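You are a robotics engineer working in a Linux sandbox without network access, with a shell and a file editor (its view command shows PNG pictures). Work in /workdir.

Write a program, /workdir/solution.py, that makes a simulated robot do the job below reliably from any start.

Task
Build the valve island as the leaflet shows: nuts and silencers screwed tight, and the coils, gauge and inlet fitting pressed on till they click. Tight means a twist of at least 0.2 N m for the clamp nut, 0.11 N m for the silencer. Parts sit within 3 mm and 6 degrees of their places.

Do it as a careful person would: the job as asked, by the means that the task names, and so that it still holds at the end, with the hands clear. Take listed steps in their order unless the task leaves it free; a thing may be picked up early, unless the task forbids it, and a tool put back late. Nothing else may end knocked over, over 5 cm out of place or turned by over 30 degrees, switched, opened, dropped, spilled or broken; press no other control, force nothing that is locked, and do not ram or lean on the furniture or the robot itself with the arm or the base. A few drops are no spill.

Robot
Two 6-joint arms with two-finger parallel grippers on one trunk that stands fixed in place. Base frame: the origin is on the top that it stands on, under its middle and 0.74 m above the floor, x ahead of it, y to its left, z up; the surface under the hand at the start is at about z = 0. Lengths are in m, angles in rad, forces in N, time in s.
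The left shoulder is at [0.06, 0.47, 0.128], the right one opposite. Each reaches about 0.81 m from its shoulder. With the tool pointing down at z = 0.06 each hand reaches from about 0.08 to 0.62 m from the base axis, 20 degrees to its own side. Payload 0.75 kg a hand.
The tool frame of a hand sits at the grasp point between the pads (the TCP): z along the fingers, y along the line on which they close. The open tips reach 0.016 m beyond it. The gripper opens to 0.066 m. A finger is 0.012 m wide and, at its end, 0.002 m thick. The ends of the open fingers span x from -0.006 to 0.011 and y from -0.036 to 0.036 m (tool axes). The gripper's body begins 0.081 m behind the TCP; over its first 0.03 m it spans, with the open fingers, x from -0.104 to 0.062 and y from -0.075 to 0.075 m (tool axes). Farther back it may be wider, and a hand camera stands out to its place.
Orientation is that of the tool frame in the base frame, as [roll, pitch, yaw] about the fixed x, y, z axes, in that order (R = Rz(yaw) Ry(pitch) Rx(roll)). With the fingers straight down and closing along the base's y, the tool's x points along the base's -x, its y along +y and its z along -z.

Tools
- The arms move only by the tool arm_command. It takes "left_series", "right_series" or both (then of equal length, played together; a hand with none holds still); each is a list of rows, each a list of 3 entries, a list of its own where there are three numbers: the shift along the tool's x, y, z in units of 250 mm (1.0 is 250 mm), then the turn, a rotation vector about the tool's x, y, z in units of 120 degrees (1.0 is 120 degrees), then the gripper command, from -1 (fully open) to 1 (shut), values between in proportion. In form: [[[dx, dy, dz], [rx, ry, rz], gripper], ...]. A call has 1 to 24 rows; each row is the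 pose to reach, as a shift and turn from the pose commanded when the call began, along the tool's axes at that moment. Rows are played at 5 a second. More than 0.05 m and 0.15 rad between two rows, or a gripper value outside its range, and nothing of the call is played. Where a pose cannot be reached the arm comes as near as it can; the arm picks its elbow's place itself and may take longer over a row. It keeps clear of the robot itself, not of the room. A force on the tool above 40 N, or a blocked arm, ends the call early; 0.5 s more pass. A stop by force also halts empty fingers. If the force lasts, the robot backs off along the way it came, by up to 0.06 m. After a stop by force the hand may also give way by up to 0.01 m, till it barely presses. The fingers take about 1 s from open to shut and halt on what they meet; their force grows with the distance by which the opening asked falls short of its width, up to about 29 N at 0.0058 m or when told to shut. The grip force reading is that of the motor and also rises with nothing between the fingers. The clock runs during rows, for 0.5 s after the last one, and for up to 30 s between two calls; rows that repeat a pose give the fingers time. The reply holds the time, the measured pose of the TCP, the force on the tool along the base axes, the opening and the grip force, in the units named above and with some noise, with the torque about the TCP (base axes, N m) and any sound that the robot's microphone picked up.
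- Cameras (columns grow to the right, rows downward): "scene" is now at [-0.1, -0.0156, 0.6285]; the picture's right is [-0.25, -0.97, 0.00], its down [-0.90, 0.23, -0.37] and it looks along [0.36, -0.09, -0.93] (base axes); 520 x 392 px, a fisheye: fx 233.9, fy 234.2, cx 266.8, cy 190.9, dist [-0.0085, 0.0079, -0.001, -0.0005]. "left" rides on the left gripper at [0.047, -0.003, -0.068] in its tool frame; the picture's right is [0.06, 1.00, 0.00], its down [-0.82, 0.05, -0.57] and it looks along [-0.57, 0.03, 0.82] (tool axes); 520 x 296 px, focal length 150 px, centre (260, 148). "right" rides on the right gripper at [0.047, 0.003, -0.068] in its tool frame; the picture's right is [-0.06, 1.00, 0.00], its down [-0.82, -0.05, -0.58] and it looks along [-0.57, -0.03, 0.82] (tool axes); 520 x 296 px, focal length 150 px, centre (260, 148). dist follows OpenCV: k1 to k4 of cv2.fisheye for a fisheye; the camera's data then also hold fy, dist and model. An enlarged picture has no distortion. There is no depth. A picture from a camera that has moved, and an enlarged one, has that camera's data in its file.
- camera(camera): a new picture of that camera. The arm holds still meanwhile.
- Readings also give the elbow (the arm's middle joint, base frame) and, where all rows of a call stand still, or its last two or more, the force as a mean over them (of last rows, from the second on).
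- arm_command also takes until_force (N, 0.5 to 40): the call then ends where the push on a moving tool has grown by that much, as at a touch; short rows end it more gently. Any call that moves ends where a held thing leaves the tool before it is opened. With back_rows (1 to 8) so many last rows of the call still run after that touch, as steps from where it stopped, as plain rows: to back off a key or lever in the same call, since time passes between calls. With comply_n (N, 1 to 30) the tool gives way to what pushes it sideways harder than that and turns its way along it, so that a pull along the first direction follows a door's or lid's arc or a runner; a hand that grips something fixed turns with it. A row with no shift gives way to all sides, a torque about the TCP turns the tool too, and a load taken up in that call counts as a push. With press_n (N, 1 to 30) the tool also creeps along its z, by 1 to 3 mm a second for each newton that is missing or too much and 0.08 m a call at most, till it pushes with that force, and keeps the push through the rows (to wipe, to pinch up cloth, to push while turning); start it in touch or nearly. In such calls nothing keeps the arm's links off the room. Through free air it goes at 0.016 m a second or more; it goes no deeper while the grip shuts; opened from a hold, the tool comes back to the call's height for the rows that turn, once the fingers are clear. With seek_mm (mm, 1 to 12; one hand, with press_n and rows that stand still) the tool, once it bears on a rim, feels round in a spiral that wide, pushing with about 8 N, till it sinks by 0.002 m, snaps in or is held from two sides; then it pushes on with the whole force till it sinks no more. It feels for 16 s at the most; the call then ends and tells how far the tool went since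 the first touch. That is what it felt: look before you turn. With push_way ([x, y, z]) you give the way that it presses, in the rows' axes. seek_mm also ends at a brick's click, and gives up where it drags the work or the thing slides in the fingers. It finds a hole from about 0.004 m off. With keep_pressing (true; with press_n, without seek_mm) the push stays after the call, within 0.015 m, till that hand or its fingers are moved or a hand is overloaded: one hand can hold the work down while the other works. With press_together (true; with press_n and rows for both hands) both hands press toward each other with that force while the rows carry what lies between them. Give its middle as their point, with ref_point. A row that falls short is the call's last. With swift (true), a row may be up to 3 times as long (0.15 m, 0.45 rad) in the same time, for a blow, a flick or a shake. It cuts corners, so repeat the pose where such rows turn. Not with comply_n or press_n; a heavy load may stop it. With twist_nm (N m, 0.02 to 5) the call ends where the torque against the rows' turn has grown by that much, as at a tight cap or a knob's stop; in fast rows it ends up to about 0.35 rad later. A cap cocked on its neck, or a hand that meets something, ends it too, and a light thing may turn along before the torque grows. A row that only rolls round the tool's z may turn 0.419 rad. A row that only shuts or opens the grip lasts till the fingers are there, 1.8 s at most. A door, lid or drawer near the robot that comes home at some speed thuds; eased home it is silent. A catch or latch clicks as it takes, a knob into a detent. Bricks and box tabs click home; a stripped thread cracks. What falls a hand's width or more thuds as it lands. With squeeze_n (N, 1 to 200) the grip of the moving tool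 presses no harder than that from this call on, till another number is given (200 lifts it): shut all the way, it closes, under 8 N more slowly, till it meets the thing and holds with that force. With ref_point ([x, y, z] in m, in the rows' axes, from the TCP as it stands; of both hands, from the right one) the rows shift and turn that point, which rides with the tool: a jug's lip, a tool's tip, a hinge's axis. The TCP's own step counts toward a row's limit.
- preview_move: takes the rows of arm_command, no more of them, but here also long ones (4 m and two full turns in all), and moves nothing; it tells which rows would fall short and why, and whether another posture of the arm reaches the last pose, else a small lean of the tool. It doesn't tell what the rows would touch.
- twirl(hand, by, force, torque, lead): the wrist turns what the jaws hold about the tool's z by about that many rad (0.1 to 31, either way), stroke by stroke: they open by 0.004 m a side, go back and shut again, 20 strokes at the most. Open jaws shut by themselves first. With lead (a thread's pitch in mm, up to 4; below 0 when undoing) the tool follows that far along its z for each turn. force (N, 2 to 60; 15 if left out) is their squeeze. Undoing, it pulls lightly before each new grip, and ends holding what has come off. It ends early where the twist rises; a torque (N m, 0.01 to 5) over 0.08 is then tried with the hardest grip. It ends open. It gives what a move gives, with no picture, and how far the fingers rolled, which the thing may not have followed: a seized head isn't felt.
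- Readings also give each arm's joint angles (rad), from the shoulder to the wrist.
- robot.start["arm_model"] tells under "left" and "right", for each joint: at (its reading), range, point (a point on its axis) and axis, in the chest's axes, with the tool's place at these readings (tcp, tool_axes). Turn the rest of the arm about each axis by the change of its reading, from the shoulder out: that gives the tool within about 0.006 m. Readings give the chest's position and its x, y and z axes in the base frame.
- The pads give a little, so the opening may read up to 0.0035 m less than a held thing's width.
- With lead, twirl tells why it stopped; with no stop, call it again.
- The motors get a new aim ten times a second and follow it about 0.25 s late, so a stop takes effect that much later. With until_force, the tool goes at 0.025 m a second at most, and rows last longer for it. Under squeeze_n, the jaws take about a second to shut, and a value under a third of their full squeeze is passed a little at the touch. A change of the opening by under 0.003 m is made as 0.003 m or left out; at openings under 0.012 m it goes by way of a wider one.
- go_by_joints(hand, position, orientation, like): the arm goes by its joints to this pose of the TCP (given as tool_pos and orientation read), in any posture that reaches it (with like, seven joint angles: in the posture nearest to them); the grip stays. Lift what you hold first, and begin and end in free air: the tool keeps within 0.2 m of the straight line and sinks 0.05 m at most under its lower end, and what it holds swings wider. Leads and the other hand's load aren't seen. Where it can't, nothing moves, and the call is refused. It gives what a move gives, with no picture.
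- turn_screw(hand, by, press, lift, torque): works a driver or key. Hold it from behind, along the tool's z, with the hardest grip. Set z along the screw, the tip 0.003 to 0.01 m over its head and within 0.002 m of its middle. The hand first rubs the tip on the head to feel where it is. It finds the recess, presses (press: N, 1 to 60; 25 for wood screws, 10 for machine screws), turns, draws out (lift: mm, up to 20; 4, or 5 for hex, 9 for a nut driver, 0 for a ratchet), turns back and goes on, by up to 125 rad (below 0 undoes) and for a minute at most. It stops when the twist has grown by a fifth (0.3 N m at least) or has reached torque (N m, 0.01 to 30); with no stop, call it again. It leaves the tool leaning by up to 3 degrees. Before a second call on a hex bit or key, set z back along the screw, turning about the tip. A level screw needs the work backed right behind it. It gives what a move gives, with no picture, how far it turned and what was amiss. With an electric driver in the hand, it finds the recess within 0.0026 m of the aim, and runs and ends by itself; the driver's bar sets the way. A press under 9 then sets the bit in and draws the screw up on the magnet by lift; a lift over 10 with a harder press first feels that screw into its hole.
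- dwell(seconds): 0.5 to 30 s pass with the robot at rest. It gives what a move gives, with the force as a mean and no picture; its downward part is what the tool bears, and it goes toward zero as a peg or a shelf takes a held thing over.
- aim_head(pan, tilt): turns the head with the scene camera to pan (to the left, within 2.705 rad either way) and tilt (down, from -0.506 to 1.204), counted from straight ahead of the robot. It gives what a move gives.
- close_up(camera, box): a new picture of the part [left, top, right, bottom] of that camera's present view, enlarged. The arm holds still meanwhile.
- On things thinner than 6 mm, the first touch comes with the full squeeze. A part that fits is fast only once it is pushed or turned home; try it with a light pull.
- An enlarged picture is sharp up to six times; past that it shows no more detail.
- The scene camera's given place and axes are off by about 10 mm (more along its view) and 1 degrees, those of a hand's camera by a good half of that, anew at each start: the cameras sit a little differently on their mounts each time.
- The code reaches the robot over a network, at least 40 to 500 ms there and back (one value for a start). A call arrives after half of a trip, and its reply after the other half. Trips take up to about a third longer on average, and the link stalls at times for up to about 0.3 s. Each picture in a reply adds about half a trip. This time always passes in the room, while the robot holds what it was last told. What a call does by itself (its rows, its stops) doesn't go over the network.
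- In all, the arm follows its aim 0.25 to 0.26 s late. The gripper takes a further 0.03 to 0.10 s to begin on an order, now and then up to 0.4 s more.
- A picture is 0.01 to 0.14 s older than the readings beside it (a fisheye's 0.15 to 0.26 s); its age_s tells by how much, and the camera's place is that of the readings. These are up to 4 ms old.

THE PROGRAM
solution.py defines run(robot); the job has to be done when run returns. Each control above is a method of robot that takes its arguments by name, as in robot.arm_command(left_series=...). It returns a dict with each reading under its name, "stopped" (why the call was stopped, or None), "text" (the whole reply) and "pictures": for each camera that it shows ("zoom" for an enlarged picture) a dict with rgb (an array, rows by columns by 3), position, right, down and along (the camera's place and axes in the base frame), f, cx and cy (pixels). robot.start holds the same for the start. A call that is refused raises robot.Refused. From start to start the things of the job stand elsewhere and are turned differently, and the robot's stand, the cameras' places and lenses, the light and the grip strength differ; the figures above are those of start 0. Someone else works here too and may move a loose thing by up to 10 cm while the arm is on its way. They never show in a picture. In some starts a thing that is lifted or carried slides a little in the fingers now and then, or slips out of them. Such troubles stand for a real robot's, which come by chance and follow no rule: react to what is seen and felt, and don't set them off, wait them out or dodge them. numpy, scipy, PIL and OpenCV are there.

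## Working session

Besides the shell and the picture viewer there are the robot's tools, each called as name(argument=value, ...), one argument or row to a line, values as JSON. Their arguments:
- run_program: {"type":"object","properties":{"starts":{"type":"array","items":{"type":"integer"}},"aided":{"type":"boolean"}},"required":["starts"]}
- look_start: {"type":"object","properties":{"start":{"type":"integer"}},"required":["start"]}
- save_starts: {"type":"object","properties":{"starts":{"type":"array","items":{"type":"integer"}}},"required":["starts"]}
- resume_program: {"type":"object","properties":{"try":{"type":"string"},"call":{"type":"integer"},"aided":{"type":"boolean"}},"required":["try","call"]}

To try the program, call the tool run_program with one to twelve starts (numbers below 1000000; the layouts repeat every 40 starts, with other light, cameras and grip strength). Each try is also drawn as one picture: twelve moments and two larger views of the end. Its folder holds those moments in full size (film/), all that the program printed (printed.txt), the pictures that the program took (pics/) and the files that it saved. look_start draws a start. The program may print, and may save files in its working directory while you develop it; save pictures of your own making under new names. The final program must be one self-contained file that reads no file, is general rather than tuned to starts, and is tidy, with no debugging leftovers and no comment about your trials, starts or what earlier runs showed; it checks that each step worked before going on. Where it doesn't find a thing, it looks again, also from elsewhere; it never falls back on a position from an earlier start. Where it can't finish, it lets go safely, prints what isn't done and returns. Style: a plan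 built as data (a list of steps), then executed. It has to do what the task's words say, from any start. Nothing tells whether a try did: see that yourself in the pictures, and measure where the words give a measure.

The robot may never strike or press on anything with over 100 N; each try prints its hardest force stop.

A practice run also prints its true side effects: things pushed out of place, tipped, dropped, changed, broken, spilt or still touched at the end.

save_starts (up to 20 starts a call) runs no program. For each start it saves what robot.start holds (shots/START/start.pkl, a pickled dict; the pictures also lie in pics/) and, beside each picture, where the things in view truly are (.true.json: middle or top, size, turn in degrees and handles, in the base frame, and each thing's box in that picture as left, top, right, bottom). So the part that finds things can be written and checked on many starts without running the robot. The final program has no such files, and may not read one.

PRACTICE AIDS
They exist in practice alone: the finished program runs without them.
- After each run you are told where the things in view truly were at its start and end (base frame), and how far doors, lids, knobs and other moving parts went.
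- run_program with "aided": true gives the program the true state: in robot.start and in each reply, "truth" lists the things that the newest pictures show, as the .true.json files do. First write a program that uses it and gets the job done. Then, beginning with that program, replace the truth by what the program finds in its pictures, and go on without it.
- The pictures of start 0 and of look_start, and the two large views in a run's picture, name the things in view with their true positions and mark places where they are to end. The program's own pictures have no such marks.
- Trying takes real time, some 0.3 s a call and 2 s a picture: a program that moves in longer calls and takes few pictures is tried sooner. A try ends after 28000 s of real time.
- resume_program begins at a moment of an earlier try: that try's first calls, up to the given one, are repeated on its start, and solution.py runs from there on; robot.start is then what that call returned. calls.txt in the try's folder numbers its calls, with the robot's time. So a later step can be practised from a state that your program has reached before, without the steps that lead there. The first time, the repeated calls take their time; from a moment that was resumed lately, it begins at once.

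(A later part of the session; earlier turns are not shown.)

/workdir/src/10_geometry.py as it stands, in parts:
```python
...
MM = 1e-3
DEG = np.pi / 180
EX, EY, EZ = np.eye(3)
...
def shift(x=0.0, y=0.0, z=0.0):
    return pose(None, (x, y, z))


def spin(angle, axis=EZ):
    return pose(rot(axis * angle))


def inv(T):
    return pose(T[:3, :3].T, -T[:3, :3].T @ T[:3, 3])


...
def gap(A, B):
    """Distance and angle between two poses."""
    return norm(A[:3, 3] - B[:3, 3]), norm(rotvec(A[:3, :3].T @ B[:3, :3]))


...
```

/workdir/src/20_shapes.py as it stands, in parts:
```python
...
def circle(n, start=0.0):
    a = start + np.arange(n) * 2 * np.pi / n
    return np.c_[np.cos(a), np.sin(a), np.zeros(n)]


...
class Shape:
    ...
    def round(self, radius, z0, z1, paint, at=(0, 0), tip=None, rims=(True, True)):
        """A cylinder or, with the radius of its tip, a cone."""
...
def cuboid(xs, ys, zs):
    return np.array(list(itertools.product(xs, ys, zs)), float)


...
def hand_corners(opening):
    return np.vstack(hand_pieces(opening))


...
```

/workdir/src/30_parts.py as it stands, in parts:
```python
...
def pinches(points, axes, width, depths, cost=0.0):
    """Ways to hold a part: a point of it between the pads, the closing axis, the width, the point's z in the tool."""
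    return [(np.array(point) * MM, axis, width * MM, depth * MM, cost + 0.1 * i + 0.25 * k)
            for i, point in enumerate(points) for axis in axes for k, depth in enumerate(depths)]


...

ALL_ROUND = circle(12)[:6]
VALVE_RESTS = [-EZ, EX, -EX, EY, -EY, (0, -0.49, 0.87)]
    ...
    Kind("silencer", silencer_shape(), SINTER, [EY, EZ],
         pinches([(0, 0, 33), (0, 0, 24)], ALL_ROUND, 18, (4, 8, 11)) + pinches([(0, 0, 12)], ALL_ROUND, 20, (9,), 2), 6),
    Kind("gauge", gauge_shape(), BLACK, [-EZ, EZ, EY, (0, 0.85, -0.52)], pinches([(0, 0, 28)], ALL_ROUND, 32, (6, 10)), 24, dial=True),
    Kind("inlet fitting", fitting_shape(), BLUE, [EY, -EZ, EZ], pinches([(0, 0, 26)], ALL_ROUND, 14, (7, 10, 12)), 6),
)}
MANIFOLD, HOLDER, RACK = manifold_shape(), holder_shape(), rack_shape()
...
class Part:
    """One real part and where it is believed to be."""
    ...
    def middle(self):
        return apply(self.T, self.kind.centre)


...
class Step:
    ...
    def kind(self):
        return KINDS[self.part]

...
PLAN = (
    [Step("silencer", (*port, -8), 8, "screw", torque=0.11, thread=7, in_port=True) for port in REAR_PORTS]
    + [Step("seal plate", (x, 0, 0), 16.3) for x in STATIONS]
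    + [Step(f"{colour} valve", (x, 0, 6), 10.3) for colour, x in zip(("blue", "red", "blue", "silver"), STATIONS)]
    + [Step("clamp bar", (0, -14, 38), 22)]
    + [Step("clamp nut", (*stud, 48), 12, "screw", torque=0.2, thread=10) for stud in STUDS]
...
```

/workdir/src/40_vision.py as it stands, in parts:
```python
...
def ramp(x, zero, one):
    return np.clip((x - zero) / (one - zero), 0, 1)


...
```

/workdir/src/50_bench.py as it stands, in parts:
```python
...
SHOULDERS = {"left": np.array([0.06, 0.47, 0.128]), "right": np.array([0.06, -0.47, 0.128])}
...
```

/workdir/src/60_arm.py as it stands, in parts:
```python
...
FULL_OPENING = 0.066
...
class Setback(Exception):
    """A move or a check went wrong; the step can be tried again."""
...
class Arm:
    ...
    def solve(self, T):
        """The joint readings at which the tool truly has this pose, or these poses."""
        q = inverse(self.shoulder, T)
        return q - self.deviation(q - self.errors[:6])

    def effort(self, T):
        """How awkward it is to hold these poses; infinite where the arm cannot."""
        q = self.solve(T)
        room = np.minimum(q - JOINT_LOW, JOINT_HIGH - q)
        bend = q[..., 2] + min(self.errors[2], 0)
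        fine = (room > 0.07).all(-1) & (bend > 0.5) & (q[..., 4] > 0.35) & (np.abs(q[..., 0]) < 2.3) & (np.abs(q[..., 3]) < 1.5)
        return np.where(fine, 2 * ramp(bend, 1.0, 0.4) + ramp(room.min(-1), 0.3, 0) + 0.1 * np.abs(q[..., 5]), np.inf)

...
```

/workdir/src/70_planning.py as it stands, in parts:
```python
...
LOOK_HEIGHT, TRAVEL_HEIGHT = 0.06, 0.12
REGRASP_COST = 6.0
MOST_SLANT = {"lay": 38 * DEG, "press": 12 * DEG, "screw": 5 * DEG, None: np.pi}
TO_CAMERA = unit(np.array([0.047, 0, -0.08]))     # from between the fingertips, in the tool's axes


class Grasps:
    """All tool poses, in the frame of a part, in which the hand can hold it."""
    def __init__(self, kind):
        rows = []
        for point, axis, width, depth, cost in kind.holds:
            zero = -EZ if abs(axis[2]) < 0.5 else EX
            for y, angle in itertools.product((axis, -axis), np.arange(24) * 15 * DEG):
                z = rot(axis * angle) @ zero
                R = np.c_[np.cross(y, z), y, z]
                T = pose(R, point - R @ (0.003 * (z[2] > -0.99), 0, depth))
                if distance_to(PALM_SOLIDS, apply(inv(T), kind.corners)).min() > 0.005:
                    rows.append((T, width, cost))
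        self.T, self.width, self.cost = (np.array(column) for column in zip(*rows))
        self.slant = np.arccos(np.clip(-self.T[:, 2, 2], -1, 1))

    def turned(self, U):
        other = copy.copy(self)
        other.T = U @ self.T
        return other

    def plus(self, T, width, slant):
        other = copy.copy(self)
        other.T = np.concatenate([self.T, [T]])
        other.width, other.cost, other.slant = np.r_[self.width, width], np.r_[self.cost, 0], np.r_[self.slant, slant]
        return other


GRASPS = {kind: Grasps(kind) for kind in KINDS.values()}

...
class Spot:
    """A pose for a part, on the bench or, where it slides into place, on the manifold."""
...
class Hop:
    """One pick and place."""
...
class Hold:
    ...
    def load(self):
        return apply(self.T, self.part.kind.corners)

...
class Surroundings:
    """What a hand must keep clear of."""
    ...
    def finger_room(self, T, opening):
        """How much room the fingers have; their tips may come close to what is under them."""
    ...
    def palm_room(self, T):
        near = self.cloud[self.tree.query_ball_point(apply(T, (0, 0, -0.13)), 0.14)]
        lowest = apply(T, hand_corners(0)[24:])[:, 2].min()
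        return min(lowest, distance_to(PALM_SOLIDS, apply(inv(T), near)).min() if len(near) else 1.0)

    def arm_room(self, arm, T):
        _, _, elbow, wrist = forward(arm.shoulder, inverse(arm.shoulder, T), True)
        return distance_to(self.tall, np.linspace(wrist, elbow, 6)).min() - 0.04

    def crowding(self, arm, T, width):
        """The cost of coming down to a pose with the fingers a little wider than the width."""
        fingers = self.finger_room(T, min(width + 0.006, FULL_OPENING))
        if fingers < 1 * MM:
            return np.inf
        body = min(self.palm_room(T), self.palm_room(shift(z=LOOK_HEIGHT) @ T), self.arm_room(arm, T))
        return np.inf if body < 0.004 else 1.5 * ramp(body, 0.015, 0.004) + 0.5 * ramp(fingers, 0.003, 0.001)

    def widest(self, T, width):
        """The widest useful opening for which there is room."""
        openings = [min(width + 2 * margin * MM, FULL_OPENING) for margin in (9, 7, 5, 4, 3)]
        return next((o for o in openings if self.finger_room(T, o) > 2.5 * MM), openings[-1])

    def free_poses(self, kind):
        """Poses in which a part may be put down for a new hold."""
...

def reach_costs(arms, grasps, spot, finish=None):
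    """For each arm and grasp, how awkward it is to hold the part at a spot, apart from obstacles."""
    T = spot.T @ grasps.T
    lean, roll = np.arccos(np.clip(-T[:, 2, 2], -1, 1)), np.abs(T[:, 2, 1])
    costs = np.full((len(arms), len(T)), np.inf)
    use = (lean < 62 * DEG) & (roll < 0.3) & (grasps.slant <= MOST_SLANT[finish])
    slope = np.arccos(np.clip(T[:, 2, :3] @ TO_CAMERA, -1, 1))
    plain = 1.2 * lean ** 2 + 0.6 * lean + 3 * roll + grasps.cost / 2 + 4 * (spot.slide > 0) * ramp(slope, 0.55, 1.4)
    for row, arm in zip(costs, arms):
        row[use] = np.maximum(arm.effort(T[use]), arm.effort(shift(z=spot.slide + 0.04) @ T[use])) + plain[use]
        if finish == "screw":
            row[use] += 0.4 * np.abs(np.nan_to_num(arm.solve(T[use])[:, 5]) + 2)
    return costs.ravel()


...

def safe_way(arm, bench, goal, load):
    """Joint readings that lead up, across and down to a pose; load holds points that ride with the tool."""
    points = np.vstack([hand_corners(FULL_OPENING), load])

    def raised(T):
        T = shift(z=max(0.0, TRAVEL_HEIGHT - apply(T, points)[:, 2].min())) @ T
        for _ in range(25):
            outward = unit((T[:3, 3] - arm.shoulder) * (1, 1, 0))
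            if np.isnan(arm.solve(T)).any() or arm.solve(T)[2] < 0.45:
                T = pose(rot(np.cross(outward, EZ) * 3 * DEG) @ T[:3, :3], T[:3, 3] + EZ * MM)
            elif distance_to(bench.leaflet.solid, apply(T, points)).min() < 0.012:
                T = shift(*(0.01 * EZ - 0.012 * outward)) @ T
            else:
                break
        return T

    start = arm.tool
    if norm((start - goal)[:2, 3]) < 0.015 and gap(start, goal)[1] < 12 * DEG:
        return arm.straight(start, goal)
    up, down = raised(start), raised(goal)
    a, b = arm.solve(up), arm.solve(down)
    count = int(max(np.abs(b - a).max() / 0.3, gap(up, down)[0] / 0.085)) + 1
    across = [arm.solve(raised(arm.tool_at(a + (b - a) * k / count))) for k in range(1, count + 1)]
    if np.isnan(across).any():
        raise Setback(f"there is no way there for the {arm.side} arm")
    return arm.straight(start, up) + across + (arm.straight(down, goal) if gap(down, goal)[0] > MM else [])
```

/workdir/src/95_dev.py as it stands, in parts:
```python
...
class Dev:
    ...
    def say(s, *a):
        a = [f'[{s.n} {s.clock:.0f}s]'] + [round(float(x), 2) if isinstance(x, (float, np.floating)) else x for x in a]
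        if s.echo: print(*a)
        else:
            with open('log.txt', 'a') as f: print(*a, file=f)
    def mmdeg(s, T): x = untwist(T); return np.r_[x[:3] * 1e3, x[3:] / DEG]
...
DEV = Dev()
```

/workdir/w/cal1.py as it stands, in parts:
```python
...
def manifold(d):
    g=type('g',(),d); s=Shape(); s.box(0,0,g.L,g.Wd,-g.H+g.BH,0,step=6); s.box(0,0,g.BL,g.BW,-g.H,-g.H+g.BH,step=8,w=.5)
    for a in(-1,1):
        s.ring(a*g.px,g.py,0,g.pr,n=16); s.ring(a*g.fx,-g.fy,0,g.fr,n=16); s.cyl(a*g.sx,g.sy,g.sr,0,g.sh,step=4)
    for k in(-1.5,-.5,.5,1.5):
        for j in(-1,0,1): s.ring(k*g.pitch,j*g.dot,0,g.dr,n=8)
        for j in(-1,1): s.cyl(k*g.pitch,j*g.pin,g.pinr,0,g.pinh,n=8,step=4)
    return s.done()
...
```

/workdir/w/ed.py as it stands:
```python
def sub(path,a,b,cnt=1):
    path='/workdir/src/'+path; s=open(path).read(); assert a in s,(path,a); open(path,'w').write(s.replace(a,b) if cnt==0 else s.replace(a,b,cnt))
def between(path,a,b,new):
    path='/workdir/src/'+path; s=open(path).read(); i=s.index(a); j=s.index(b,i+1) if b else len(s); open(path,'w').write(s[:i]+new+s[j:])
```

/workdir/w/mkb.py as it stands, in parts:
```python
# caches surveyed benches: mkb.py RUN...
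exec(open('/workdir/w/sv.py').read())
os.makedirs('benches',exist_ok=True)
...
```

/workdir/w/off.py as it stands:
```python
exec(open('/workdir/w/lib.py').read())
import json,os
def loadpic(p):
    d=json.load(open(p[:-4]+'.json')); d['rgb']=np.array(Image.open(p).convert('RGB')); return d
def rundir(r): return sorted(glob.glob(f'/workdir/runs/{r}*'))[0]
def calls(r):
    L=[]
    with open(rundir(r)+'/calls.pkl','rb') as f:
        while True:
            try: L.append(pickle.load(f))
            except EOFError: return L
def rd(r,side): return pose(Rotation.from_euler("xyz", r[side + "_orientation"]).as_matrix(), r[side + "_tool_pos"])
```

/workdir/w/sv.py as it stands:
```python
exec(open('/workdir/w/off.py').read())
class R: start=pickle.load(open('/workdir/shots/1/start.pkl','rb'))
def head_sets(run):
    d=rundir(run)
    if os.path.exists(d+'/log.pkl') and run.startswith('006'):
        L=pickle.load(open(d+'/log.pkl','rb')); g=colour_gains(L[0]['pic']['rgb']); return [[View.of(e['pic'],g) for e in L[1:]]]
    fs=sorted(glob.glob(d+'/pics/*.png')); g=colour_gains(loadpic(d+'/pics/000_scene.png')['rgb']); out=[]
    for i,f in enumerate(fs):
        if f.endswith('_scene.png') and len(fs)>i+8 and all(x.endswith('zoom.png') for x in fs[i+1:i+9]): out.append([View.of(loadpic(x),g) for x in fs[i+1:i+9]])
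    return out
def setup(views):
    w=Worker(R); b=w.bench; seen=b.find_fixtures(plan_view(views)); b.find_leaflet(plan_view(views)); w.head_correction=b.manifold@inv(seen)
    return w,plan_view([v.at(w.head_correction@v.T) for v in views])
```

```bash
cd /workdir/w; export OMP_NUM_THREADS=1 OPENBLAS_NUM_THREADS=1; python3 - <<'E'
exec(open('ed.py').read())
between('70_planning.py','def reach_costs','def safe_way','''def own_room(T):
    """How far a hand at these poses stays from the robot's own feet and trunk."""
    points = HAND_POINTS @ T[..., :3, :3].swapaxes(-1, -2) + T[..., None, :3, 3]
    radius = np.hypot(points[..., 0] - SHOULDERS["left"][0], np.abs(points[..., 1]) - SHOULDERS["left"][1])
    feet = np.min([np.maximum(radius - width, points[..., 2] - top) for width, top in FOOT_STEPS], 0)
    trunk = np.hypot(points[..., 0] + 0.25 * points[..., 2], points[..., 1]) - np.where(points[..., 2] < 0.062, 0.045, 0.027)
    return np.minimum(feet, trunk).min(-1)


def reach_costs(arms, grasps, spot, finish=None):
    """For each arm and grasp, how awkward it is to hold the part at a spot, apart from the things around it."""
    T = spot.T @ grasps.T
    lean, roll = np.arccos(np.clip(-T[:, 2, 2], -1, 1)), np.abs(T[:, 2, 1])
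    lowest = (T[:, 2, :3] @ hand_corners(0).T).min(1) + T[:, 2, 3] - roll * grasps.width / 2
    use = (lean < 62 * DEG) & (roll < 0.3) & (lowest > 0) & (grasps.slant <= MOST_SLANT[finish])
    T, lean, roll, costs = T[use], lean[use], roll[use], np.full((len(arms), len(use)), np.inf, np.float32)
    slope = np.arccos(np.clip(T[:, 2, :3] @ TO_CAMERA, -1, 1))
    plain = 1.2 * lean ** 2 + 0.6 * lean + 3 * roll + grasps.cost[use] / 2 + 4 * (spot.slide > 0) * ramp(slope, 0.55, 1.4)
    for row, arm in zip(costs, arms):
        row[use] = arm.effort(np.array([T, shift(z=spot.slide + 0.04) @ T])).max(0) + plain
        if finish == "screw":
            row[use] += 0.4 * np.abs(np.nan_to_num(arm.solve(T)[:, 5]) + 2)
    return costs.ravel()


class Routes:
    """The cheapest ways on to a seat for each hold; of the spots the first are seats, the rest way stations."""

    def __init__(self, costs, seats):
        self.useful = np.flatnonzero(np.isfinite(costs).any(0))
        self.seats, table = seats, costs[:, self.useful].T.copy()
        self.levels = [(table[:, :seats].min(1), table[:, :seats].argmin(1), None)]
        stations = table[:, seats:]
        for _ in range(3 if stations.size else 0):
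            onward = stations + self.levels[-1][0][:, None]
            via = stations + onward.min(0) + REGRASP_COST
            self.levels.append((via.min(1), seats + via.argmin(1), onward.argmin(0)))
        self.to_go = np.full(costs.shape[1], np.inf)
        self.to_go[self.useful] = np.min([level[0] for level in self.levels], 0)

    def chain(self, hold):
        """The (spot, hold) pairs at which the part is put down and taken up again on the way."""
        row, pairs = np.searchsorted(self.useful, hold), []
        depth = np.argmin([level[0][row] for level in self.levels])
        for _, spots, next_rows in self.levels[depth::-1]:
            spot = spots[row]
            pairs.append((spot, self.useful[row]))
            if next_rows is not None:
                row = next_rows[spot - self.seats]
                pairs.append((spot, self.useful[row]))
        return pairs


def grasps_for(part, hold):
    """The part's grasps, with those of a round part turned to suit the way it lies or is held."""
    roll = 0.0
    if part.kind.shape.rolls and hold is not None:
        closing, fingers = inv(hold.T)[:2, 1:3].T
        roll = np.arctan2(closing[1], closing[0]) + np.pi * (closing[0] * fingers[1] < closing[1] * fingers[0])
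    elif part.kind.shape.rolls and abs(part.T[2, 2]) < 0.98:
        roll = np.arctan2(part.T[2, 0], -part.T[2, 1])
    grasps = GRASPS[part.kind].turned(spin(roll))
    return (grasps if hold is None else grasps.plus(inv(hold.T), hold.width)), roll


def plan_hop(arms, bench, part, step, banned=(), earlier=None, hold=None):
    """The first pick and place on the best way that takes a part, which may be in a hand already, to its seat."""
    (grasps, roll), around, seat = grasps_for(part, hold), Surroundings(bench, part), bench.manifold @ step.T
    count, here = len(grasps.T), Spot(part.T)
    spots = [Spot(seat @ S, step.slide * MM, True) for S in part.kind.symmetries]
    seats, costs = len(spots), np.array([reach_costs(arms, grasps, spot, step.finish) for spot in spots])
    picks, checked, favoured = reach_costs(arms, grasps, here), set(), np.zeros(len(arms) * count, bool)
    if earlier is not None:
        alike = np.einsum("nij,ij->n", grasps.T[:, :3, :3], earlier.grasp[:3, :3]) > 2.9
        favoured = np.concatenate([alike & (arm is earlier.arm) for arm in arms])
        picks += 2.5 * ~favoured
    if hold is not None:
        present = (arms.index(hold.arm) + 1) * count - 1
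        picks[:], picks[present] = np.inf, 0
        checked.add((None, present))

    def surcharge(index, column):
        """What obstacles and earlier mishaps add to the cost of a hold at a spot; it is charged once."""
        if (index, column) in checked:
            return 0.0
        checked.add((index, column))
        arm, k = arms[column // count], column % count
        T = (here if index is None else spots[index]).T @ grasps.T[k]
        refused = sum(who is arm and gap(T, U)[0] < 0.02 and gap(T, U)[1] < 20 * DEG for who, U in banned)
        return 8 * refused + around.crowding(arm, T, grasps.width[k], index is None and favoured[column])

    routes, direct = Routes(costs, seats), True
    while True:
        column = (picks + routes.to_go).argmin()
        total = picks[column] + routes.to_go[column]
        if direct and total > REGRASP_COST:
            stations = [Spot(T @ spin(-roll)) for T in around.free_poses(part.kind)]
            stations += [Spot(seat @ spin(k * 15 * DEG), step.slide * MM) for k in range(24 * step.in_port)]
            spots, direct = spots + stations, False
            costs = np.vstack([costs] + [reach_costs(arms, grasps, s) + 1.5 * (s.slide == 0) for s in stations])
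            routes = Routes(costs, seats)
        elif not np.isfinite(total):
            raise Setback(f"no hand can bring the {part.kind.name} to its place")
        elif (None, column) not in checked:
            picks[column] += surcharge(None, column)
        else:
            chain = routes.chain(column)
            extras = [surcharge(*pair) for pair in chain]
            if sum(extras) < 0.3:
                arm, k = divmod(column, count)
                DEV.say("hop", part.kind.name, arms[arm].side, "cost", total, "legs", len(chain) // 2 + 1, "slant", grasps.slant[k] / DEG, "checked", len(checked), DEV.mmdeg(part.T), "->", DEV.mmdeg(spots[chain[0][0]].T))  #dev
                return Hop(arms[arm], grasps.T[k], grasps.width[k], spots[chain[0][0]], total)
            for pair, extra in zip(chain, extras):
                costs[pair] += extra
            routes = Routes(costs, seats)


''')
between('70_planning.py','    def plus(','GRASPS =','''    def plus(self, T, width):
        other = copy.copy(self)
        other.T, other.width, other.cost = np.concatenate([self.T, [T]]), np.r_[self.width, width], np.r_[self.cost, 0]
        return other

    @property
    def slant(self):
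        return np.arccos(np.clip(-self.T[:, 2, 2], -1, 1))


''')
sub('70_planning.py',"        self.slant = np.arccos(np.clip(-self.T[:, 2, 2], -1, 1))\n","")
between('70_planning.py','    def crowding(','    def widest','''    def crowding(self, arm, T, width, lenient=False):
        """The cost of coming down to a pose with the fingers a little wider than the width."""
        own = own_room(np.array([T, shift(z=LOOK_HEIGHT / 2) @ T])).min()
        if own < -0.008 * lenient:
            return np.inf
        fingers = self.finger_room(T, min(width + 0.006, FULL_OPENING))
        if fingers < (0.3 if lenient else 1) * MM:
            return np.inf
        body = min(self.palm_room(T), self.palm_room(shift(z=LOOK_HEIGHT) @ T), self.arm_room(arm, T))
        if body < (0 if lenient else 0.004):
            return np.inf
        return 4 * ramp(own, 0.03, -0.008) + 1.5 * ramp(body, 0.015, 0.004) + 0.5 * ramp(fingers, 0.003, 0.001)

''')
sub('70_planning.py','''# from between the fingertips, in the tool's axes
''','''# from between the fingertips, in the tool's axes
FOOT_STEPS = ((0.112, 0.06), (0.1, 0.09), (0.08, 0.12), (0.06, 0.15), (0.03, 0.3))    # radius and height round a shoulder
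HAND_POINTS = np.vstack([hand_corners(0.05), cuboid((-25, 28), (-50, -25, 0, 25, 50), (-78, -104)) * MM])
''')
sub('30_parts.py','''pinches([(0, 0, 33), (0, 0, 24)], ALL_ROUND, 18, (4, 8, 11)) + pinches([(0, 0, 12)], ALL_ROUND, 20, (9,), 2), 6),''',
'''pinches([(0, 0, 33), (0, 0, 24)], ALL_ROUND, 18, (4, 8, 11)) + pinches([(0, 0, 12)], ABOUT_X, 20, (9, 11), 2)
         + pinches([(0, 0, 33), (0, 0, 24)], ABOUT_X[1:], 18, (11,), 1) + pinches([(0, 0, 1.5)], [EX], 9, (9,), 4), 6),''')
sub('30_parts.py',"ALL_ROUND = circle(12)[:6]","ALL_ROUND, ABOUT_X = circle(12)[:6], circle(24)[[0, 1, -1]]")
sub('30_parts.py',"pinches([(0, 0, 26)], ALL_ROUND, 14, (7, 10, 12)), 6),","\n         pinches([(0, 0, 26)], ALL_ROUND, 14, (7, 10, 12)) + pinches([(0, 0, 26)], ABOUT_X[1:], 14, (12,), 1)\n         + pinches([(0, 0, 4)], [EX], 7.8, (10.5,), 4), 6),")
sub('30_parts.py',"[EY, -EZ, EZ], \n","[EY, -EZ, EZ],\n")
E
cat > p4.py <<'E'
exec(open('/workdir/w/sv.py').read())
def ld(p):
    r=R(); r.start=dict(R.start); return DEV.load(r,p)
for n in sys.argv[1:]:
    w=ld(f'benches/{n}.pkl'); b=w.bench; print(n); t0=time.time()
    for st in PLAN:
        ps=sorted((p for p in b.loose if p.kind is st.kind),key=lambda p:p.middle@b.manifold[:3,0]); p=ps[0]
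        try:
            for k in range(4):
                t=time.time(); DEV.echo=False; h=plan_hop(w.arms,b,p,st); c=h.cost; T=p.T@h.grasp
                if c>5 or k: print('  ',st.part,h.arm.side,round(c,1),'from',p.middle*1e3,'w',h.width*1e3,'lean %.0f'%(np.arccos(-T[2,2])/DEG),'own %.0f'%(own_room(T)*1e3),'slide' if h.spot.slide else 'table',h.spot.T[:3,3]*1e3,h.spot.T[2,2].round(1),'%.1fs'%(time.time()-t))
                p.T=h.spot.T
                if h.spot.final: break
        except Setback as e: print('  ',st.part,repr(e),mmdeg(p.T))
        b.loose.remove(p); b.installed.append(Part(p.kind,st.T))
    print('total',time.time()-t0)
E
python3 p4.py 1 15 7 29 34
```

```text
1
   silencer right 13.7 from [ 418.89 -412.2     8.24] w 18.000000000000004 lean 31 own 241 slide [265.92 100.94  24.  ] 1.0 0.8s
   silencer left 0.2 from [265.92 100.94  47.5 ] w 18.000000000000004 lean 0 own 211 slide [265.92 100.94  24.  ] 1.0 0.0s
   silencer right 29.0 from [ 195.02 -493.82   10.01] w 9.000000000000002 lean 46 own 1 table [ 129.65 -183.25    9.53] 0.0 1.6s
   silencer right 9.7 from [ 150.   -195.      9.53] w 18.000000000000004 lean 30 own 96 slide [ 262.46 -173.44   24.  ] 1.0 0.9s
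   silencer right 0.3 from [ 262.46 -173.44   47.5 ] w 18.000000000000004 lean 0 own 183 slide [ 262.46 -173.44   24.  ] 1.0 0.0s
   seal plate Setback('no hand can bring the seal plate to its place') [242.   359.68   0.19   0.35  -0.58  89.3 ]
   seal plate Setback('no hand can bring the seal plate to its place') [231.09 206.03  14.4   -0.12  -0.87  89.54]
   gauge right 9.2 from [ 366.63 -238.76   18.44] w 32.0 lean 1 own 206 table [120.   0.  -0.] 1.0 1.2s
   gauge left 0.0 from [120.     0.    18.35] w 32.0 lean 0 own 49 slide [229.22 101.7   20.  ] 1.0 0.0s
   inlet fitting right 9.2 from [ 475.88 -232.22    7.33] w 14.0 lean 46 own 214 slide [ 225.76 -173.28   21.  ] 1.0 0.6s
   inlet fitting right 0.0 from [ 225.76 -173.28   37.55] w 14.0 lean 0 own 164 slide [ 225.76 -173.28   21.  ] 1.0 0.0s
total 6.49859356880188
15
   silencer right 23.7 from [141.57 -67.38   8.33] w 9.000000000000002 lean 0 own 75 table [450.   -98.5    9.53] 0.0 0.9s
   silencer left 9.5 from [450.   -75.     9.53] w 18.000000000000004 lean 45 own 343 slide [ 179.19 -183.96   24.  ] 1.0 0.9s
   silencer right 0.2 from [ 179.19 -183.96   47.5 ] w 18.000000000000004 lean 0 own 133 slide [ 179.19 -183.96   24.  ] 1.0 0.0s
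   silencer left 20.6 from [135.42  90.24   9.95] w 18.000000000000004 lean 31 own 74 table [113.5  150.     9.53] 0.0 1.2s
   silencer left 9.5 from [ 90.   150.     9.53] w 18.000000000000004 lean 45 own 30 slide [174.13  90.39  24.  ] 1.0 0.9s
   silencer left 0.3 from [174.13  90.39  47.5 ] w 18.000000000000004 lean 0 own 123 slide [174.13  90.39  24.  ] 1.0 0.0s
   gauge left 9.4 from [358.2  321.59  18.43] w 32.0 lean 1 own 154 table [300.   0.  -0.] 1.0 1.4s
   gauge right 0.2 from [300.     0.    18.35] w 32.0 lean 0 own 226 slide [ 215.89 -183.59   20.  ] 1.0 0.0s
   inlet fitting left 18.7 from [432.3  159.45   6.49] w 14.0 lean 0 own 302 table [270.67  -8.27   7.36] 0.0 1.1s
   inlet fitting left 9.2 from [285.     0.     7.36] w 14.0 lean 45 own 233 slide [210.82  91.36  21.  ] 1.0 0.9s
   inlet fitting left 0.0 from [210.82  91.36  37.55] w 14.0 lean 0 own 157 slide [210.82  91.36  21.  ] 1.0 0.0s
total 7.871797323226929
7
   silencer right 10.1 from [ 456.04 -250.64    9.88] w 18.000000000000004 lean 30 own 250 slide [318.53 178.24  24.  ] 1.0 1.1s
   silencer left 0.2 from [318.53 178.24  47.5 ] w 18.000000000000004 lean 0 own 213 slide [318.53 178.24  24.  ] 1.0 0.0s
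   silencer right 9.4 from [ 344.87 -384.49    9.81] w 18.000000000000004 lean 45 own 118 slide [315.62 -96.15  24.  ] 1.0 0.6s
   silencer right 0.3 from [315.62 -96.15  47.5 ] w 18.000000000000004 lean 0 own 262 slide [315.62 -96.15  24.  ] 1.0 0.0s
   coil left 10.6 from [533.93  63.04  13.22] w 23.0 lean 30 own 371 table [195. -30.  -0.] 1.0 0.4s
   coil left 0.1 from [195. -30.  13.] w 23.0 lean 0 own 120 slide [315.11 101.07  70.  ] 1.0 0.0s
   coil right 9.9 from [449.45 -22.3   13.31] w 23.0 lean 16 own 349 table [120.   0.  -0.] 1.0 0.3s
   coil left 0.1 from [120.   0.  13.] w 23.0 lean 0 own 46 slide [314.68  61.07  70.  ] 1.0 0.0s
   gauge right 12.6 from [ 378.81 -108.04   15.82] w 32.0 lean 26 own 337 table [ 90. -75.  -0.] 1.0 0.7s
   gauge left 0.3 from [ 90.   -75.    18.35] w 32.0 lean 0 own 35 slide [281.83 178.92  20.  ] 1.0 0.0s
   inlet fitting right 20.8 from [ 155.88 -330.71    7.32] w 14.0 lean 29 own 21 table [171.72 -60.67   7.36] 0.0 0.5s
   inlet fitting right 9.3 from [180.   -75.     7.36] w 14.0 lean 45 own 140 slide [278.92 -96.06  21.  ] 1.0 0.4s
   inlet fitting right 0.0 from [278.92 -96.06  37.55] w 14.0 lean 0 own 219 slide [278.92 -96.06  21.  ] 1.0 0.0s
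total 4.630246877670288
29
   silencer right 9.5 from [ 440.26 -286.58    9.64] w 18.000000000000004 lean 46 own 200 slide [271.82  76.83  24.  ] 1.0 0.6s
   silencer left 0.3 from [271.82  76.83  47.5 ] w 18.000000000000004 lean 0 own 209 slide [271.82  76.83  24.  ] 1.0 0.0s
   silencer right 9.5 from [ 134.47 -313.26   10.03] w 18.000000000000004 lean 29 own 39 slide [ 269.59 -197.56   24.  ] 1.0 0.6s
   silencer right 0.3 from [ 269.59 -197.56   47.5 ] w 18.000000000000004 lean 0 own 167 slide [ 269.59 -197.56   24.  ] 1.0 0.0s
   seal plate Setback('no hand can bring the seal plate to its place') [236.02 230.53  14.18   0.61  -0.65  89.96]
   seal plate Setback('no hand can bring the seal plate to its place') [235.6  182.16  14.15   0.39  -0.1   89.93]
   clamp nut left 9.9 from [203.51   0.9    7.52] w 25.1 lean 15 own 114 table [165.  60.  -0.] 1.0 0.4s
   clamp nut left 0.2 from [165.   60.    7.5] w 25.1 lean 0 own 96 slide [239.85  31.89  80.  ] 1.0 0.0s
   gauge right 33.4 from [ 257.85 -266.79   18.37] w 32.0 lean 1 own 109 table [390.  -75.   36.7] -1.0 1.5s
   gauge left 24.0 from [390.   -75.    18.35] w 32.0 lean 45 own 282 table [390.    93.35  15.97] 0.0 1.3s
   gauge right 12.1 from [390.    75.    15.97] w 32.0 lean 45 own 283 table [390.  75.  -0.] 1.0 0.7s
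   gauge left 0.3 from [390.    75.    18.35] w 32.0 lean 0 own 297 slide [235.12  77.43  20.  ] 1.0 0.0s
   inlet fitting right 10.0 from [ 390.6  -266.94    7.26] w 14.0 lean 29 own 149 slide [ 232.89 -197.56   21.  ] 1.0 0.5s
   inlet fitting right 0.0 from [ 232.89 -197.56   37.55] w 14.0 lean 0 own 146 slide [ 232.89 -197.56   21.  ] 1.0 0.0s
total 6.558307886123657
34
   silencer right 10.9 from [ 161.06 -197.37    9.86] w 18.000000000000004 lean 30 own 71 slide [269.37 229.75  24.  ] 1.0 0.7s
   silencer left 0.2 from [269.37 229.75  47.5 ] w 18.000000000000004 lean 0 own 142 slide [269.37 229.75  24.  ] 1.0 0.0s
   silencer right 9.3 from [ 391.95 -325.64    9.86] w 18.000000000000004 lean 45 own 196 slide [267.9  -44.65  24.  ] 1.0 0.6s
   silencer right 0.2 from [267.9  -44.65  47.5 ] w 18.000000000000004 lean 0 own 198 slide [267.9  -44.65  24.  ] 1.0 0.0s
   clamp nut left 9.9 from [195.35  79.93   7.55] w 25.1 lean 15 own 122 table [375.  75.  -0.] 1.0 0.6s
   clamp nut left 0.2 from [375.   75.    7.5] w 25.1 lean 0 own 301 slide [236.55   0.72  80.  ] 1.0 0.0s
   gauge right 24.2 from [  90.87 -309.23   18.35] w 32.0 lean 45 own 42 table [435.   -18.35  15.97] 0.0 1.1s
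   gauge left 11.8 from [435.     0.    15.97] w 32.0 lean 45 own 323 table [375.  75.  -0.] 1.0 0.7s
   gauge left 0.1 from [375.    75.    18.35] w 32.0 lean 0 own 315 slide [232.68 230.25  20.  ] 1.0 0.0s
   inlet fitting right 12.1 from [ 152.7  -308.06    7.32] w 14.0 lean 30 own 69 table [375. -75.  -0.] 1.0 0.5s
   inlet fitting right 0.0 from [375.   -75.    16.55] w 14.0 lean 0 own 302 slide [231.2  -44.75  21.  ] 1.0 0.0s
total 4.650047302246094
```

```bash
cd /workdir/w; export OMP_NUM_THREADS=1 OPENBLAS_NUM_THREADS=1; cat > p5.py <<'E'
exec(open('/workdir/w/sv.py').read())
def ld(p):
    r=R(); r.start=dict(R.start); return DEV.load(r,p)
w=ld(f'benches/29.pkl'); b=w.bench
for st in PLAN[:6]:
    ps=sorted((p for p in b.loose if p.kind is st.kind),key=lambda p:p.middle@b.manifold[:3,0]); p=ps[0]
    if st.part=='seal plate':
        g=GRASPS[p.kind]; A=Surroundings(b,p)
        for name,sp in(('pick',Spot(p.T)),('seat',Spot(b.manifold@st.T,.0163,True))):
            c=reach_costs(w.arms,g,sp); i=np.argsort(c)[:4]
            print(name,c[i],[(round(A.finger_room(sp.T@g.T[k%len(g.T)],.03)*1e3,1),round(A.palm_room(sp.T@g.T[k%len(g.T)])*1e3)) for k in i], mmdeg(p.T))
    b.loose.remove(p); b.installed.append(Part(p.kind,st.T))
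E
python3 p5.py
```

```text
pick [0.11 0.16 0.21 0.26] [(np.float64(3.1), 53), (np.float64(3.1), 56), (np.float64(3.2), 53), (np.float64(3.1), 63)] [236.78 327.36  14.29   0.2   -0.75  89.97]
seat [0.12 0.12 0.17 0.17] [(np.float64(-9.6), 26), (np.float64(-9.6), 26), (np.float64(-3.8), 26), (np.float64(-3.8), 26)] [236.78 327.36  14.29   0.2   -0.75  89.97]
pick [0.14 0.19 0.24 0.29] [(np.float64(3.1), 54), (np.float64(3.1), 57), (np.float64(3.2), 54), (np.float64(3.2), 46)] [236.29 278.88  14.36   0.38  -0.99  89.78]
seat [0.12 0.16 0.2  0.22] [(np.float64(3.1), 34), (np.float64(3.1), 34), (np.float64(3.1), 34), (np.float64(3.1), 34)] [236.29 278.88  14.36   0.38  -0.99  89.78]
pick [0.15 0.2  0.24 0.27] [(np.float64(3.0), 100), (np.float64(3.0), 100), (np.float64(3.0), 100), (np.float64(3.0), 100)] [236.02 230.53  14.18   0.61  -0.65  89.96]
seat [0.11 0.16 0.2  0.21] [(np.float64(3.1), 34), (np.float64(3.1), 34), (np.float64(3.1), 34), (np.float64(3.1), 34)] [236.02 230.53  14.18   0.61  -0.65  89.96]
pick [0.12 0.17 0.22 0.23] [(np.float64(3.2), 37), (np.float64(3.2), 37), (np.float64(3.1), 37), (np.float64(3.1), 37)] [235.6  182.16  14.15   0.39  -0.1   89.93]
seat [0.11 0.16 0.21 0.21] [(np.float64(-9.6), 26), (np.float64(-3.8), 26), (np.float64(-4.4), 34), (np.float64(-10.3), 26)] [235.6  182.16  14.15   0.39  -0.1   89.93]
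```

```bash
cd /workdir/w; export OMP_NUM_THREADS=1 OPENBLAS_NUM_THREADS=1; cat >> p5.py <<'E'
w=ld(f'benches/29.pkl'); b=w.bench
for st in PLAN[:5]:
    ps=sorted((p for p in b.loose if p.kind is st.kind),key=lambda p:p.middle@b.manifold[:3,0]); p=ps[0]
    if st is PLAN[4]:
        A=Surroundings(b,p); g=GRASPS[p.kind]; sp=Spot(p.T); c=reach_costs(w.arms,g,sp); k=c.argmin(); T=sp.T@g.T[k%len(g.T)]; arm=w.arms[k//len(g.T)]
        print(arm.side,own_room(T),A.palm_room(shift(z=.06)@T),A.arm_room(arm,T),A.crowding(arm,T,.024))
        sp=Spot(b.manifold@st.T,.0163,True); c2=reach_costs(w.arms,g,sp,'lay'); print(np.isfinite(c).reshape(2,-1).sum(1),np.isfinite(c2).reshape(2,-1).sum(1),np.isfinite(c+c2).sum())
        try: plan_hop(w.arms,b,p,st)
        except Setback as e: print(e)
    b.loose.remove(p); b.installed.append(Part(p.kind,st.T))
E
python3 p5.py | tail -3
```

```text
left 0.10950959942604839 0.16017879938827878 0.1040262527116401 0.0
[95  2] [24 60] 24
no hand can bring the seal plate to its place
```

```bash
cd /workdir/w; export OMP_NUM_THREADS=1 OPENBLAS_NUM_THREADS=1; cat > p5.py <<'E'
exec(open('/workdir/w/sv.py').read())
def ld(p):
    r=R(); r.start=dict(R.start); return DEV.load(r,p)
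w=ld(f'benches/29.pkl'); b=w.bench; print(mmdeg(b.manifold))
for st in PLAN[:5]:
    ps=sorted((p for p in b.loose if p.kind is st.kind),key=lambda p:p.middle@b.manifold[:3,0]); p=ps[0]
    if st is PLAN[4]:
        A=Surroundings(b,p); g=GRASPS[p.kind]; arm=w.arms[0]
        sp=Spot(b.manifold@st.T,.0163,True); c2=reach_costs(w.arms,g,sp,'lay')
        for k in np.argsort(c2[:len(g.T)])[:12]:
            T=sp.T@g.T[k]; print(c2[k],g.slant[k]/DEG,g.width[k],T[:3,3],A.finger_room(T,g.width[k]+.006),A.palm_room(T),A.crowding(arm,T,g.width[k]))
        print(A.free_poses(p.kind)[::12])
    b.loose.remove(p); b.installed.append(Part(p.kind,st.T))
E
python3 p5.py | head -30
```

```text
[253.11 -60.22  32.    -0.    -0.   -90.46]
1.2628584 14.999999999999995 0.056 [ 0.25 -0.07  0.05] -1.0 0.02845568342826399 inf
1.332651 29.99999999999999 0.024 [ 0.24 -0.08  0.04] -1.0 0.033486551984286995 inf
1.3907378 29.99999999999999 0.024 [ 0.24 -0.08  0.04] -1.0 0.037486551984287 inf
1.4291809 29.99999999999999 0.024 [ 0.25 -0.08  0.04] -1.0 0.029486551984287006 inf
1.4576763 29.99999999999999 0.024 [ 0.23 -0.08  0.04] -1.0 0.040986551984287 inf
1.5738902 29.99999999999999 0.024 [ 0.26 -0.08  0.04] -1.0 0.025986551984287003 inf
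1.5900804 14.999999999999995 0.024 [ 0.25 -0.08  0.05] -1.0 0.031819949848311005 inf
1.6007657 14.999999999999995 0.024 [ 0.24 -0.08  0.05] -1.0 0.03389050220913118 inf
1.6301109 14.999999999999995 0.024 [ 0.23 -0.08  0.05] -1.0 0.03570223552484884 inf
1.6499627 30.00000000000003 0.056 [ 0.25 -0.07  0.04] -1.0 0.00628539046899089 inf
1.7401084 14.999999999999995 0.024 [ 0.25 -0.08  0.05] -1.0 0.02974939748749085 inf
1.93825 14.999999999999995 0.024 [ 0.26 -0.08  0.05] -1.0 0.027937664171773208 inf
[array([[ 1.  ,  0.  ,  0.  ,  0.45],
       [ 0.  ,  1.  ,  0.  , -0.03],
       [ 0.  ,  0.  ,  1.  , -0.  ],
       [ 0.  ,  0.  ,  0.  ,  1.  ]]), array([[ 0.  ,  0.  ,  1.  ,  0.45],
       [ 0.  ,  1.  ,  0.  , -0.03],
       [-1.  ,  0.  ,  0.  ,  0.01],
       [ 0.  ,  0.  ,  0.  ,  1.  ]]), array([[ 1.  ,  0.  ,  0.  ,  0.45],
       [ 0.  ,  1.  ,  0.  , -0.12],
       [ 0.  ,  0.  ,  1.  , -0.  ],
       [ 0.  ,  0.  ,  0.  ,  1.  ]]), array([[ 0.  ,  0.  ,  1.  ,  0.45],
       [ 0.  ,  1.  ,  0.  , -0.12],
       [-1.  ,  0.  ,  0.  ,  0.01],
       [ 0.  ,  0.  ,  0.  ,  1.  ]]), array([[ 1.  ,  0.  ,  0.  ,  0.14],
       [ 0.  ,  1.  ,  0.  ,  0.14],
       [ 0.  ,  0.  ,  1.  , -0.  ],
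       [ 0.  ,  0.  ,  0.  ,  1.  ]]), array([[ 0.  ,  0.  ,  1.  ,  0.13],
       [ 0.  ,  1.  ,  0.  ,  0.14],
```

```bash
cd /workdir/w; export OMP_NUM_THREADS=1 OPENBLAS_NUM_THREADS=1; cat > p5.py <<'E'
exec(open('/workdir/w/sv.py').read())
def ld(p):
    r=R(); r.start=dict(R.start); return DEV.load(r,p)
w=ld(f'benches/29.pkl'); b=w.bench; print(mmdeg(b.manifold))
oc=Surroundings.crowding; n=[0]
def cr(s,arm,T,wd,l=False):
    c=oc(s,arm,T,wd,l); n[0]+=1
    if n[0]%8==0 or np.isfinite(c): print(n[0],arm.side,T[:3,3]*1e3,T[2,2].round(2),wd,c,s.finger_room(T,wd+.006))
    return c
for st in PLAN[:5]:
    ps=sorted((p for p in b.loose if p.kind is st.kind),key=lambda p:p.middle@b.manifold[:3,0]); p=ps[0]
    if st is PLAN[4]:
        Surroundings.crowding=cr
        try: plan_hop(w.arms,b,p,st)
        except Setback as e: print(e)
    b.loose.remove(p); b.installed.append(Part(p.kind,st.T))
E
python3 p5.py > o.txt; head -20 o.txt; tail -12 o.txt
```

```text
[253.11 -60.22  32.    -0.    -0.   -90.46]
8 left [257.32 230.3   29.16] -0.97 0.024 inf -1.0
13 left [236.01 224.    29.06] -0.96 0.056 0.0 0.00903453467216429
16 left [211.81 230.36  27.1 ] -0.87 0.024 inf -1.0
20 left [236.01 236.63  29.24] -0.97 0.056 0.0 0.00896166953890649
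24 left [244.7  230.31  29.15] -0.97 0.024 inf -1.0
26 left [236.02 239.54  27.24] -0.87 0.056 0.0 0.008922918932580532
31 left [236.01 230.81  30.71] -0.97 0.056 0.0 0.008961669538906519
32 left [252.95 -79.7   48.53] -0.97 0.056 inf -1.0
37 left [236.01 229.78  30.69] -0.96 0.056 0.0 0.009070659063803388
40 left [250.49 230.28  30.71] -0.97 0.024 inf -1.0
48 left [240.01 230.3   30.11] -0.87 0.024 inf -1.0
52 left [236.01 234.3   30.16] -0.87 0.056 0.0 0.008922918932580504
54 left [236.01 226.3   30.05] -0.86 0.056 0.0 0.00899016435093461
56 left [236.   218.93  24.23] -0.7 0.056 inf 0.008989129956806681
57 left [236.01 223.11  28.53] -0.7 0.056 0.4234207184727126 0.008713158394376563
59 left [ 95.73 200.08  19.21] -0.71 0.056 0.0 1.0
64 right [252.87 -89.42  44.93] -0.87 0.056 inf -1.0
65 left [399.92 215.73  19.21] -0.71 0.056 0.0 1.0
no hand can bring the seal plate to its place
32 left [252.95 -79.7   48.53] -0.97 0.056 inf -1.0
37 left [236.01 229.78  30.69] -0.96 0.056 0.0 0.009070659063803388
40 left [250.49 230.28  30.71] -0.97 0.024 inf -1.0
48 left [240.01 230.3   30.11] -0.87 0.024 inf -1.0
52 left [236.01 234.3   30.16] -0.87 0.056 0.0 0.008922918932580504
54 left [236.01 226.3   30.05] -0.86 0.056 0.0 0.00899016435093461
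56 left [236.   218.93  24.23] -0.7 0.056 inf 0.008989129956806681
57 left [236.01 223.11  28.53] -0.7 0.056 0.4234207184727126 0.008713158394376563
59 left [ 95.73 200.08  19.21] -0.71 0.056 0.0 1.0
64 right [252.87 -89.42  44.93] -0.87 0.056 inf -1.0
65 left [399.92 215.73  19.21] -0.71 0.056 0.0 1.0
no hand can bring the seal plate to its place
```

```bash
cd /workdir/w; export OMP_NUM_THREADS=1 OPENBLAS_NUM_THREADS=1; sed -i 's/if n\[0\]%8==0 or np.isfinite(c): //; s/,s.finger_room(T,wd+.006))/,s.finger_room(T,wd+.006),s.arm_room(arm,T),own_room(T))/' p5.py; python3 p5.py | head -14
```

```text
[253.11 -60.22  32.    -0.    -0.   -90.46]
1 left [242.32 230.31  29.15] -0.97 0.024 inf -1.0 0.13261359004503276 0.1287699094118021
2 left [250.32 230.31  29.15] -0.97 0.024 inf -1.0 0.13164085638651019 0.13466509907579044
3 left [229.7  230.32  29.15] -0.97 0.024 inf -1.0 0.0999489963967049 0.09120416485417555
4 left [221.7  230.32  29.14] -0.97 0.024 inf -1.0 0.10014641635629745 0.08663495163044067
5 left [245.21 230.34  27.11] -0.87 0.024 inf -1.0 0.13030426742435455 0.14714873682358792
6 left [234.32 230.32  29.15] -0.97 0.024 inf -1.0 0.13040756283930305 0.12299920731598034
7 left [226.81 230.35  27.1 ] -0.87 0.024 inf -1.0 0.0864452324006777 0.07722863766457157
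8 left [257.32 230.3   29.16] -0.97 0.024 inf -1.0 0.13074571822396786 0.13991864298931034
9 left [214.7  230.33  29.14] -0.97 0.024 inf -1.0 0.1003018598046948 0.08281854754507019
10 left [218.81 230.36  27.1 ] -0.87 0.024 inf -1.0 0.08656659256876093 0.07341519426671568
11 left [237.21 230.34  27.11] -0.87 0.024 inf -1.0 0.1251528320123593 0.1410229982422032
12 left [253.21 230.33  27.11] -0.87 0.024 inf -1.0 0.12274648847218114 0.15337426013071104
13 left [236.01 224.    29.06] -0.96 0.056 0.0 0.00903453467216429 0.13017414682903589 0.1482200963878031
```

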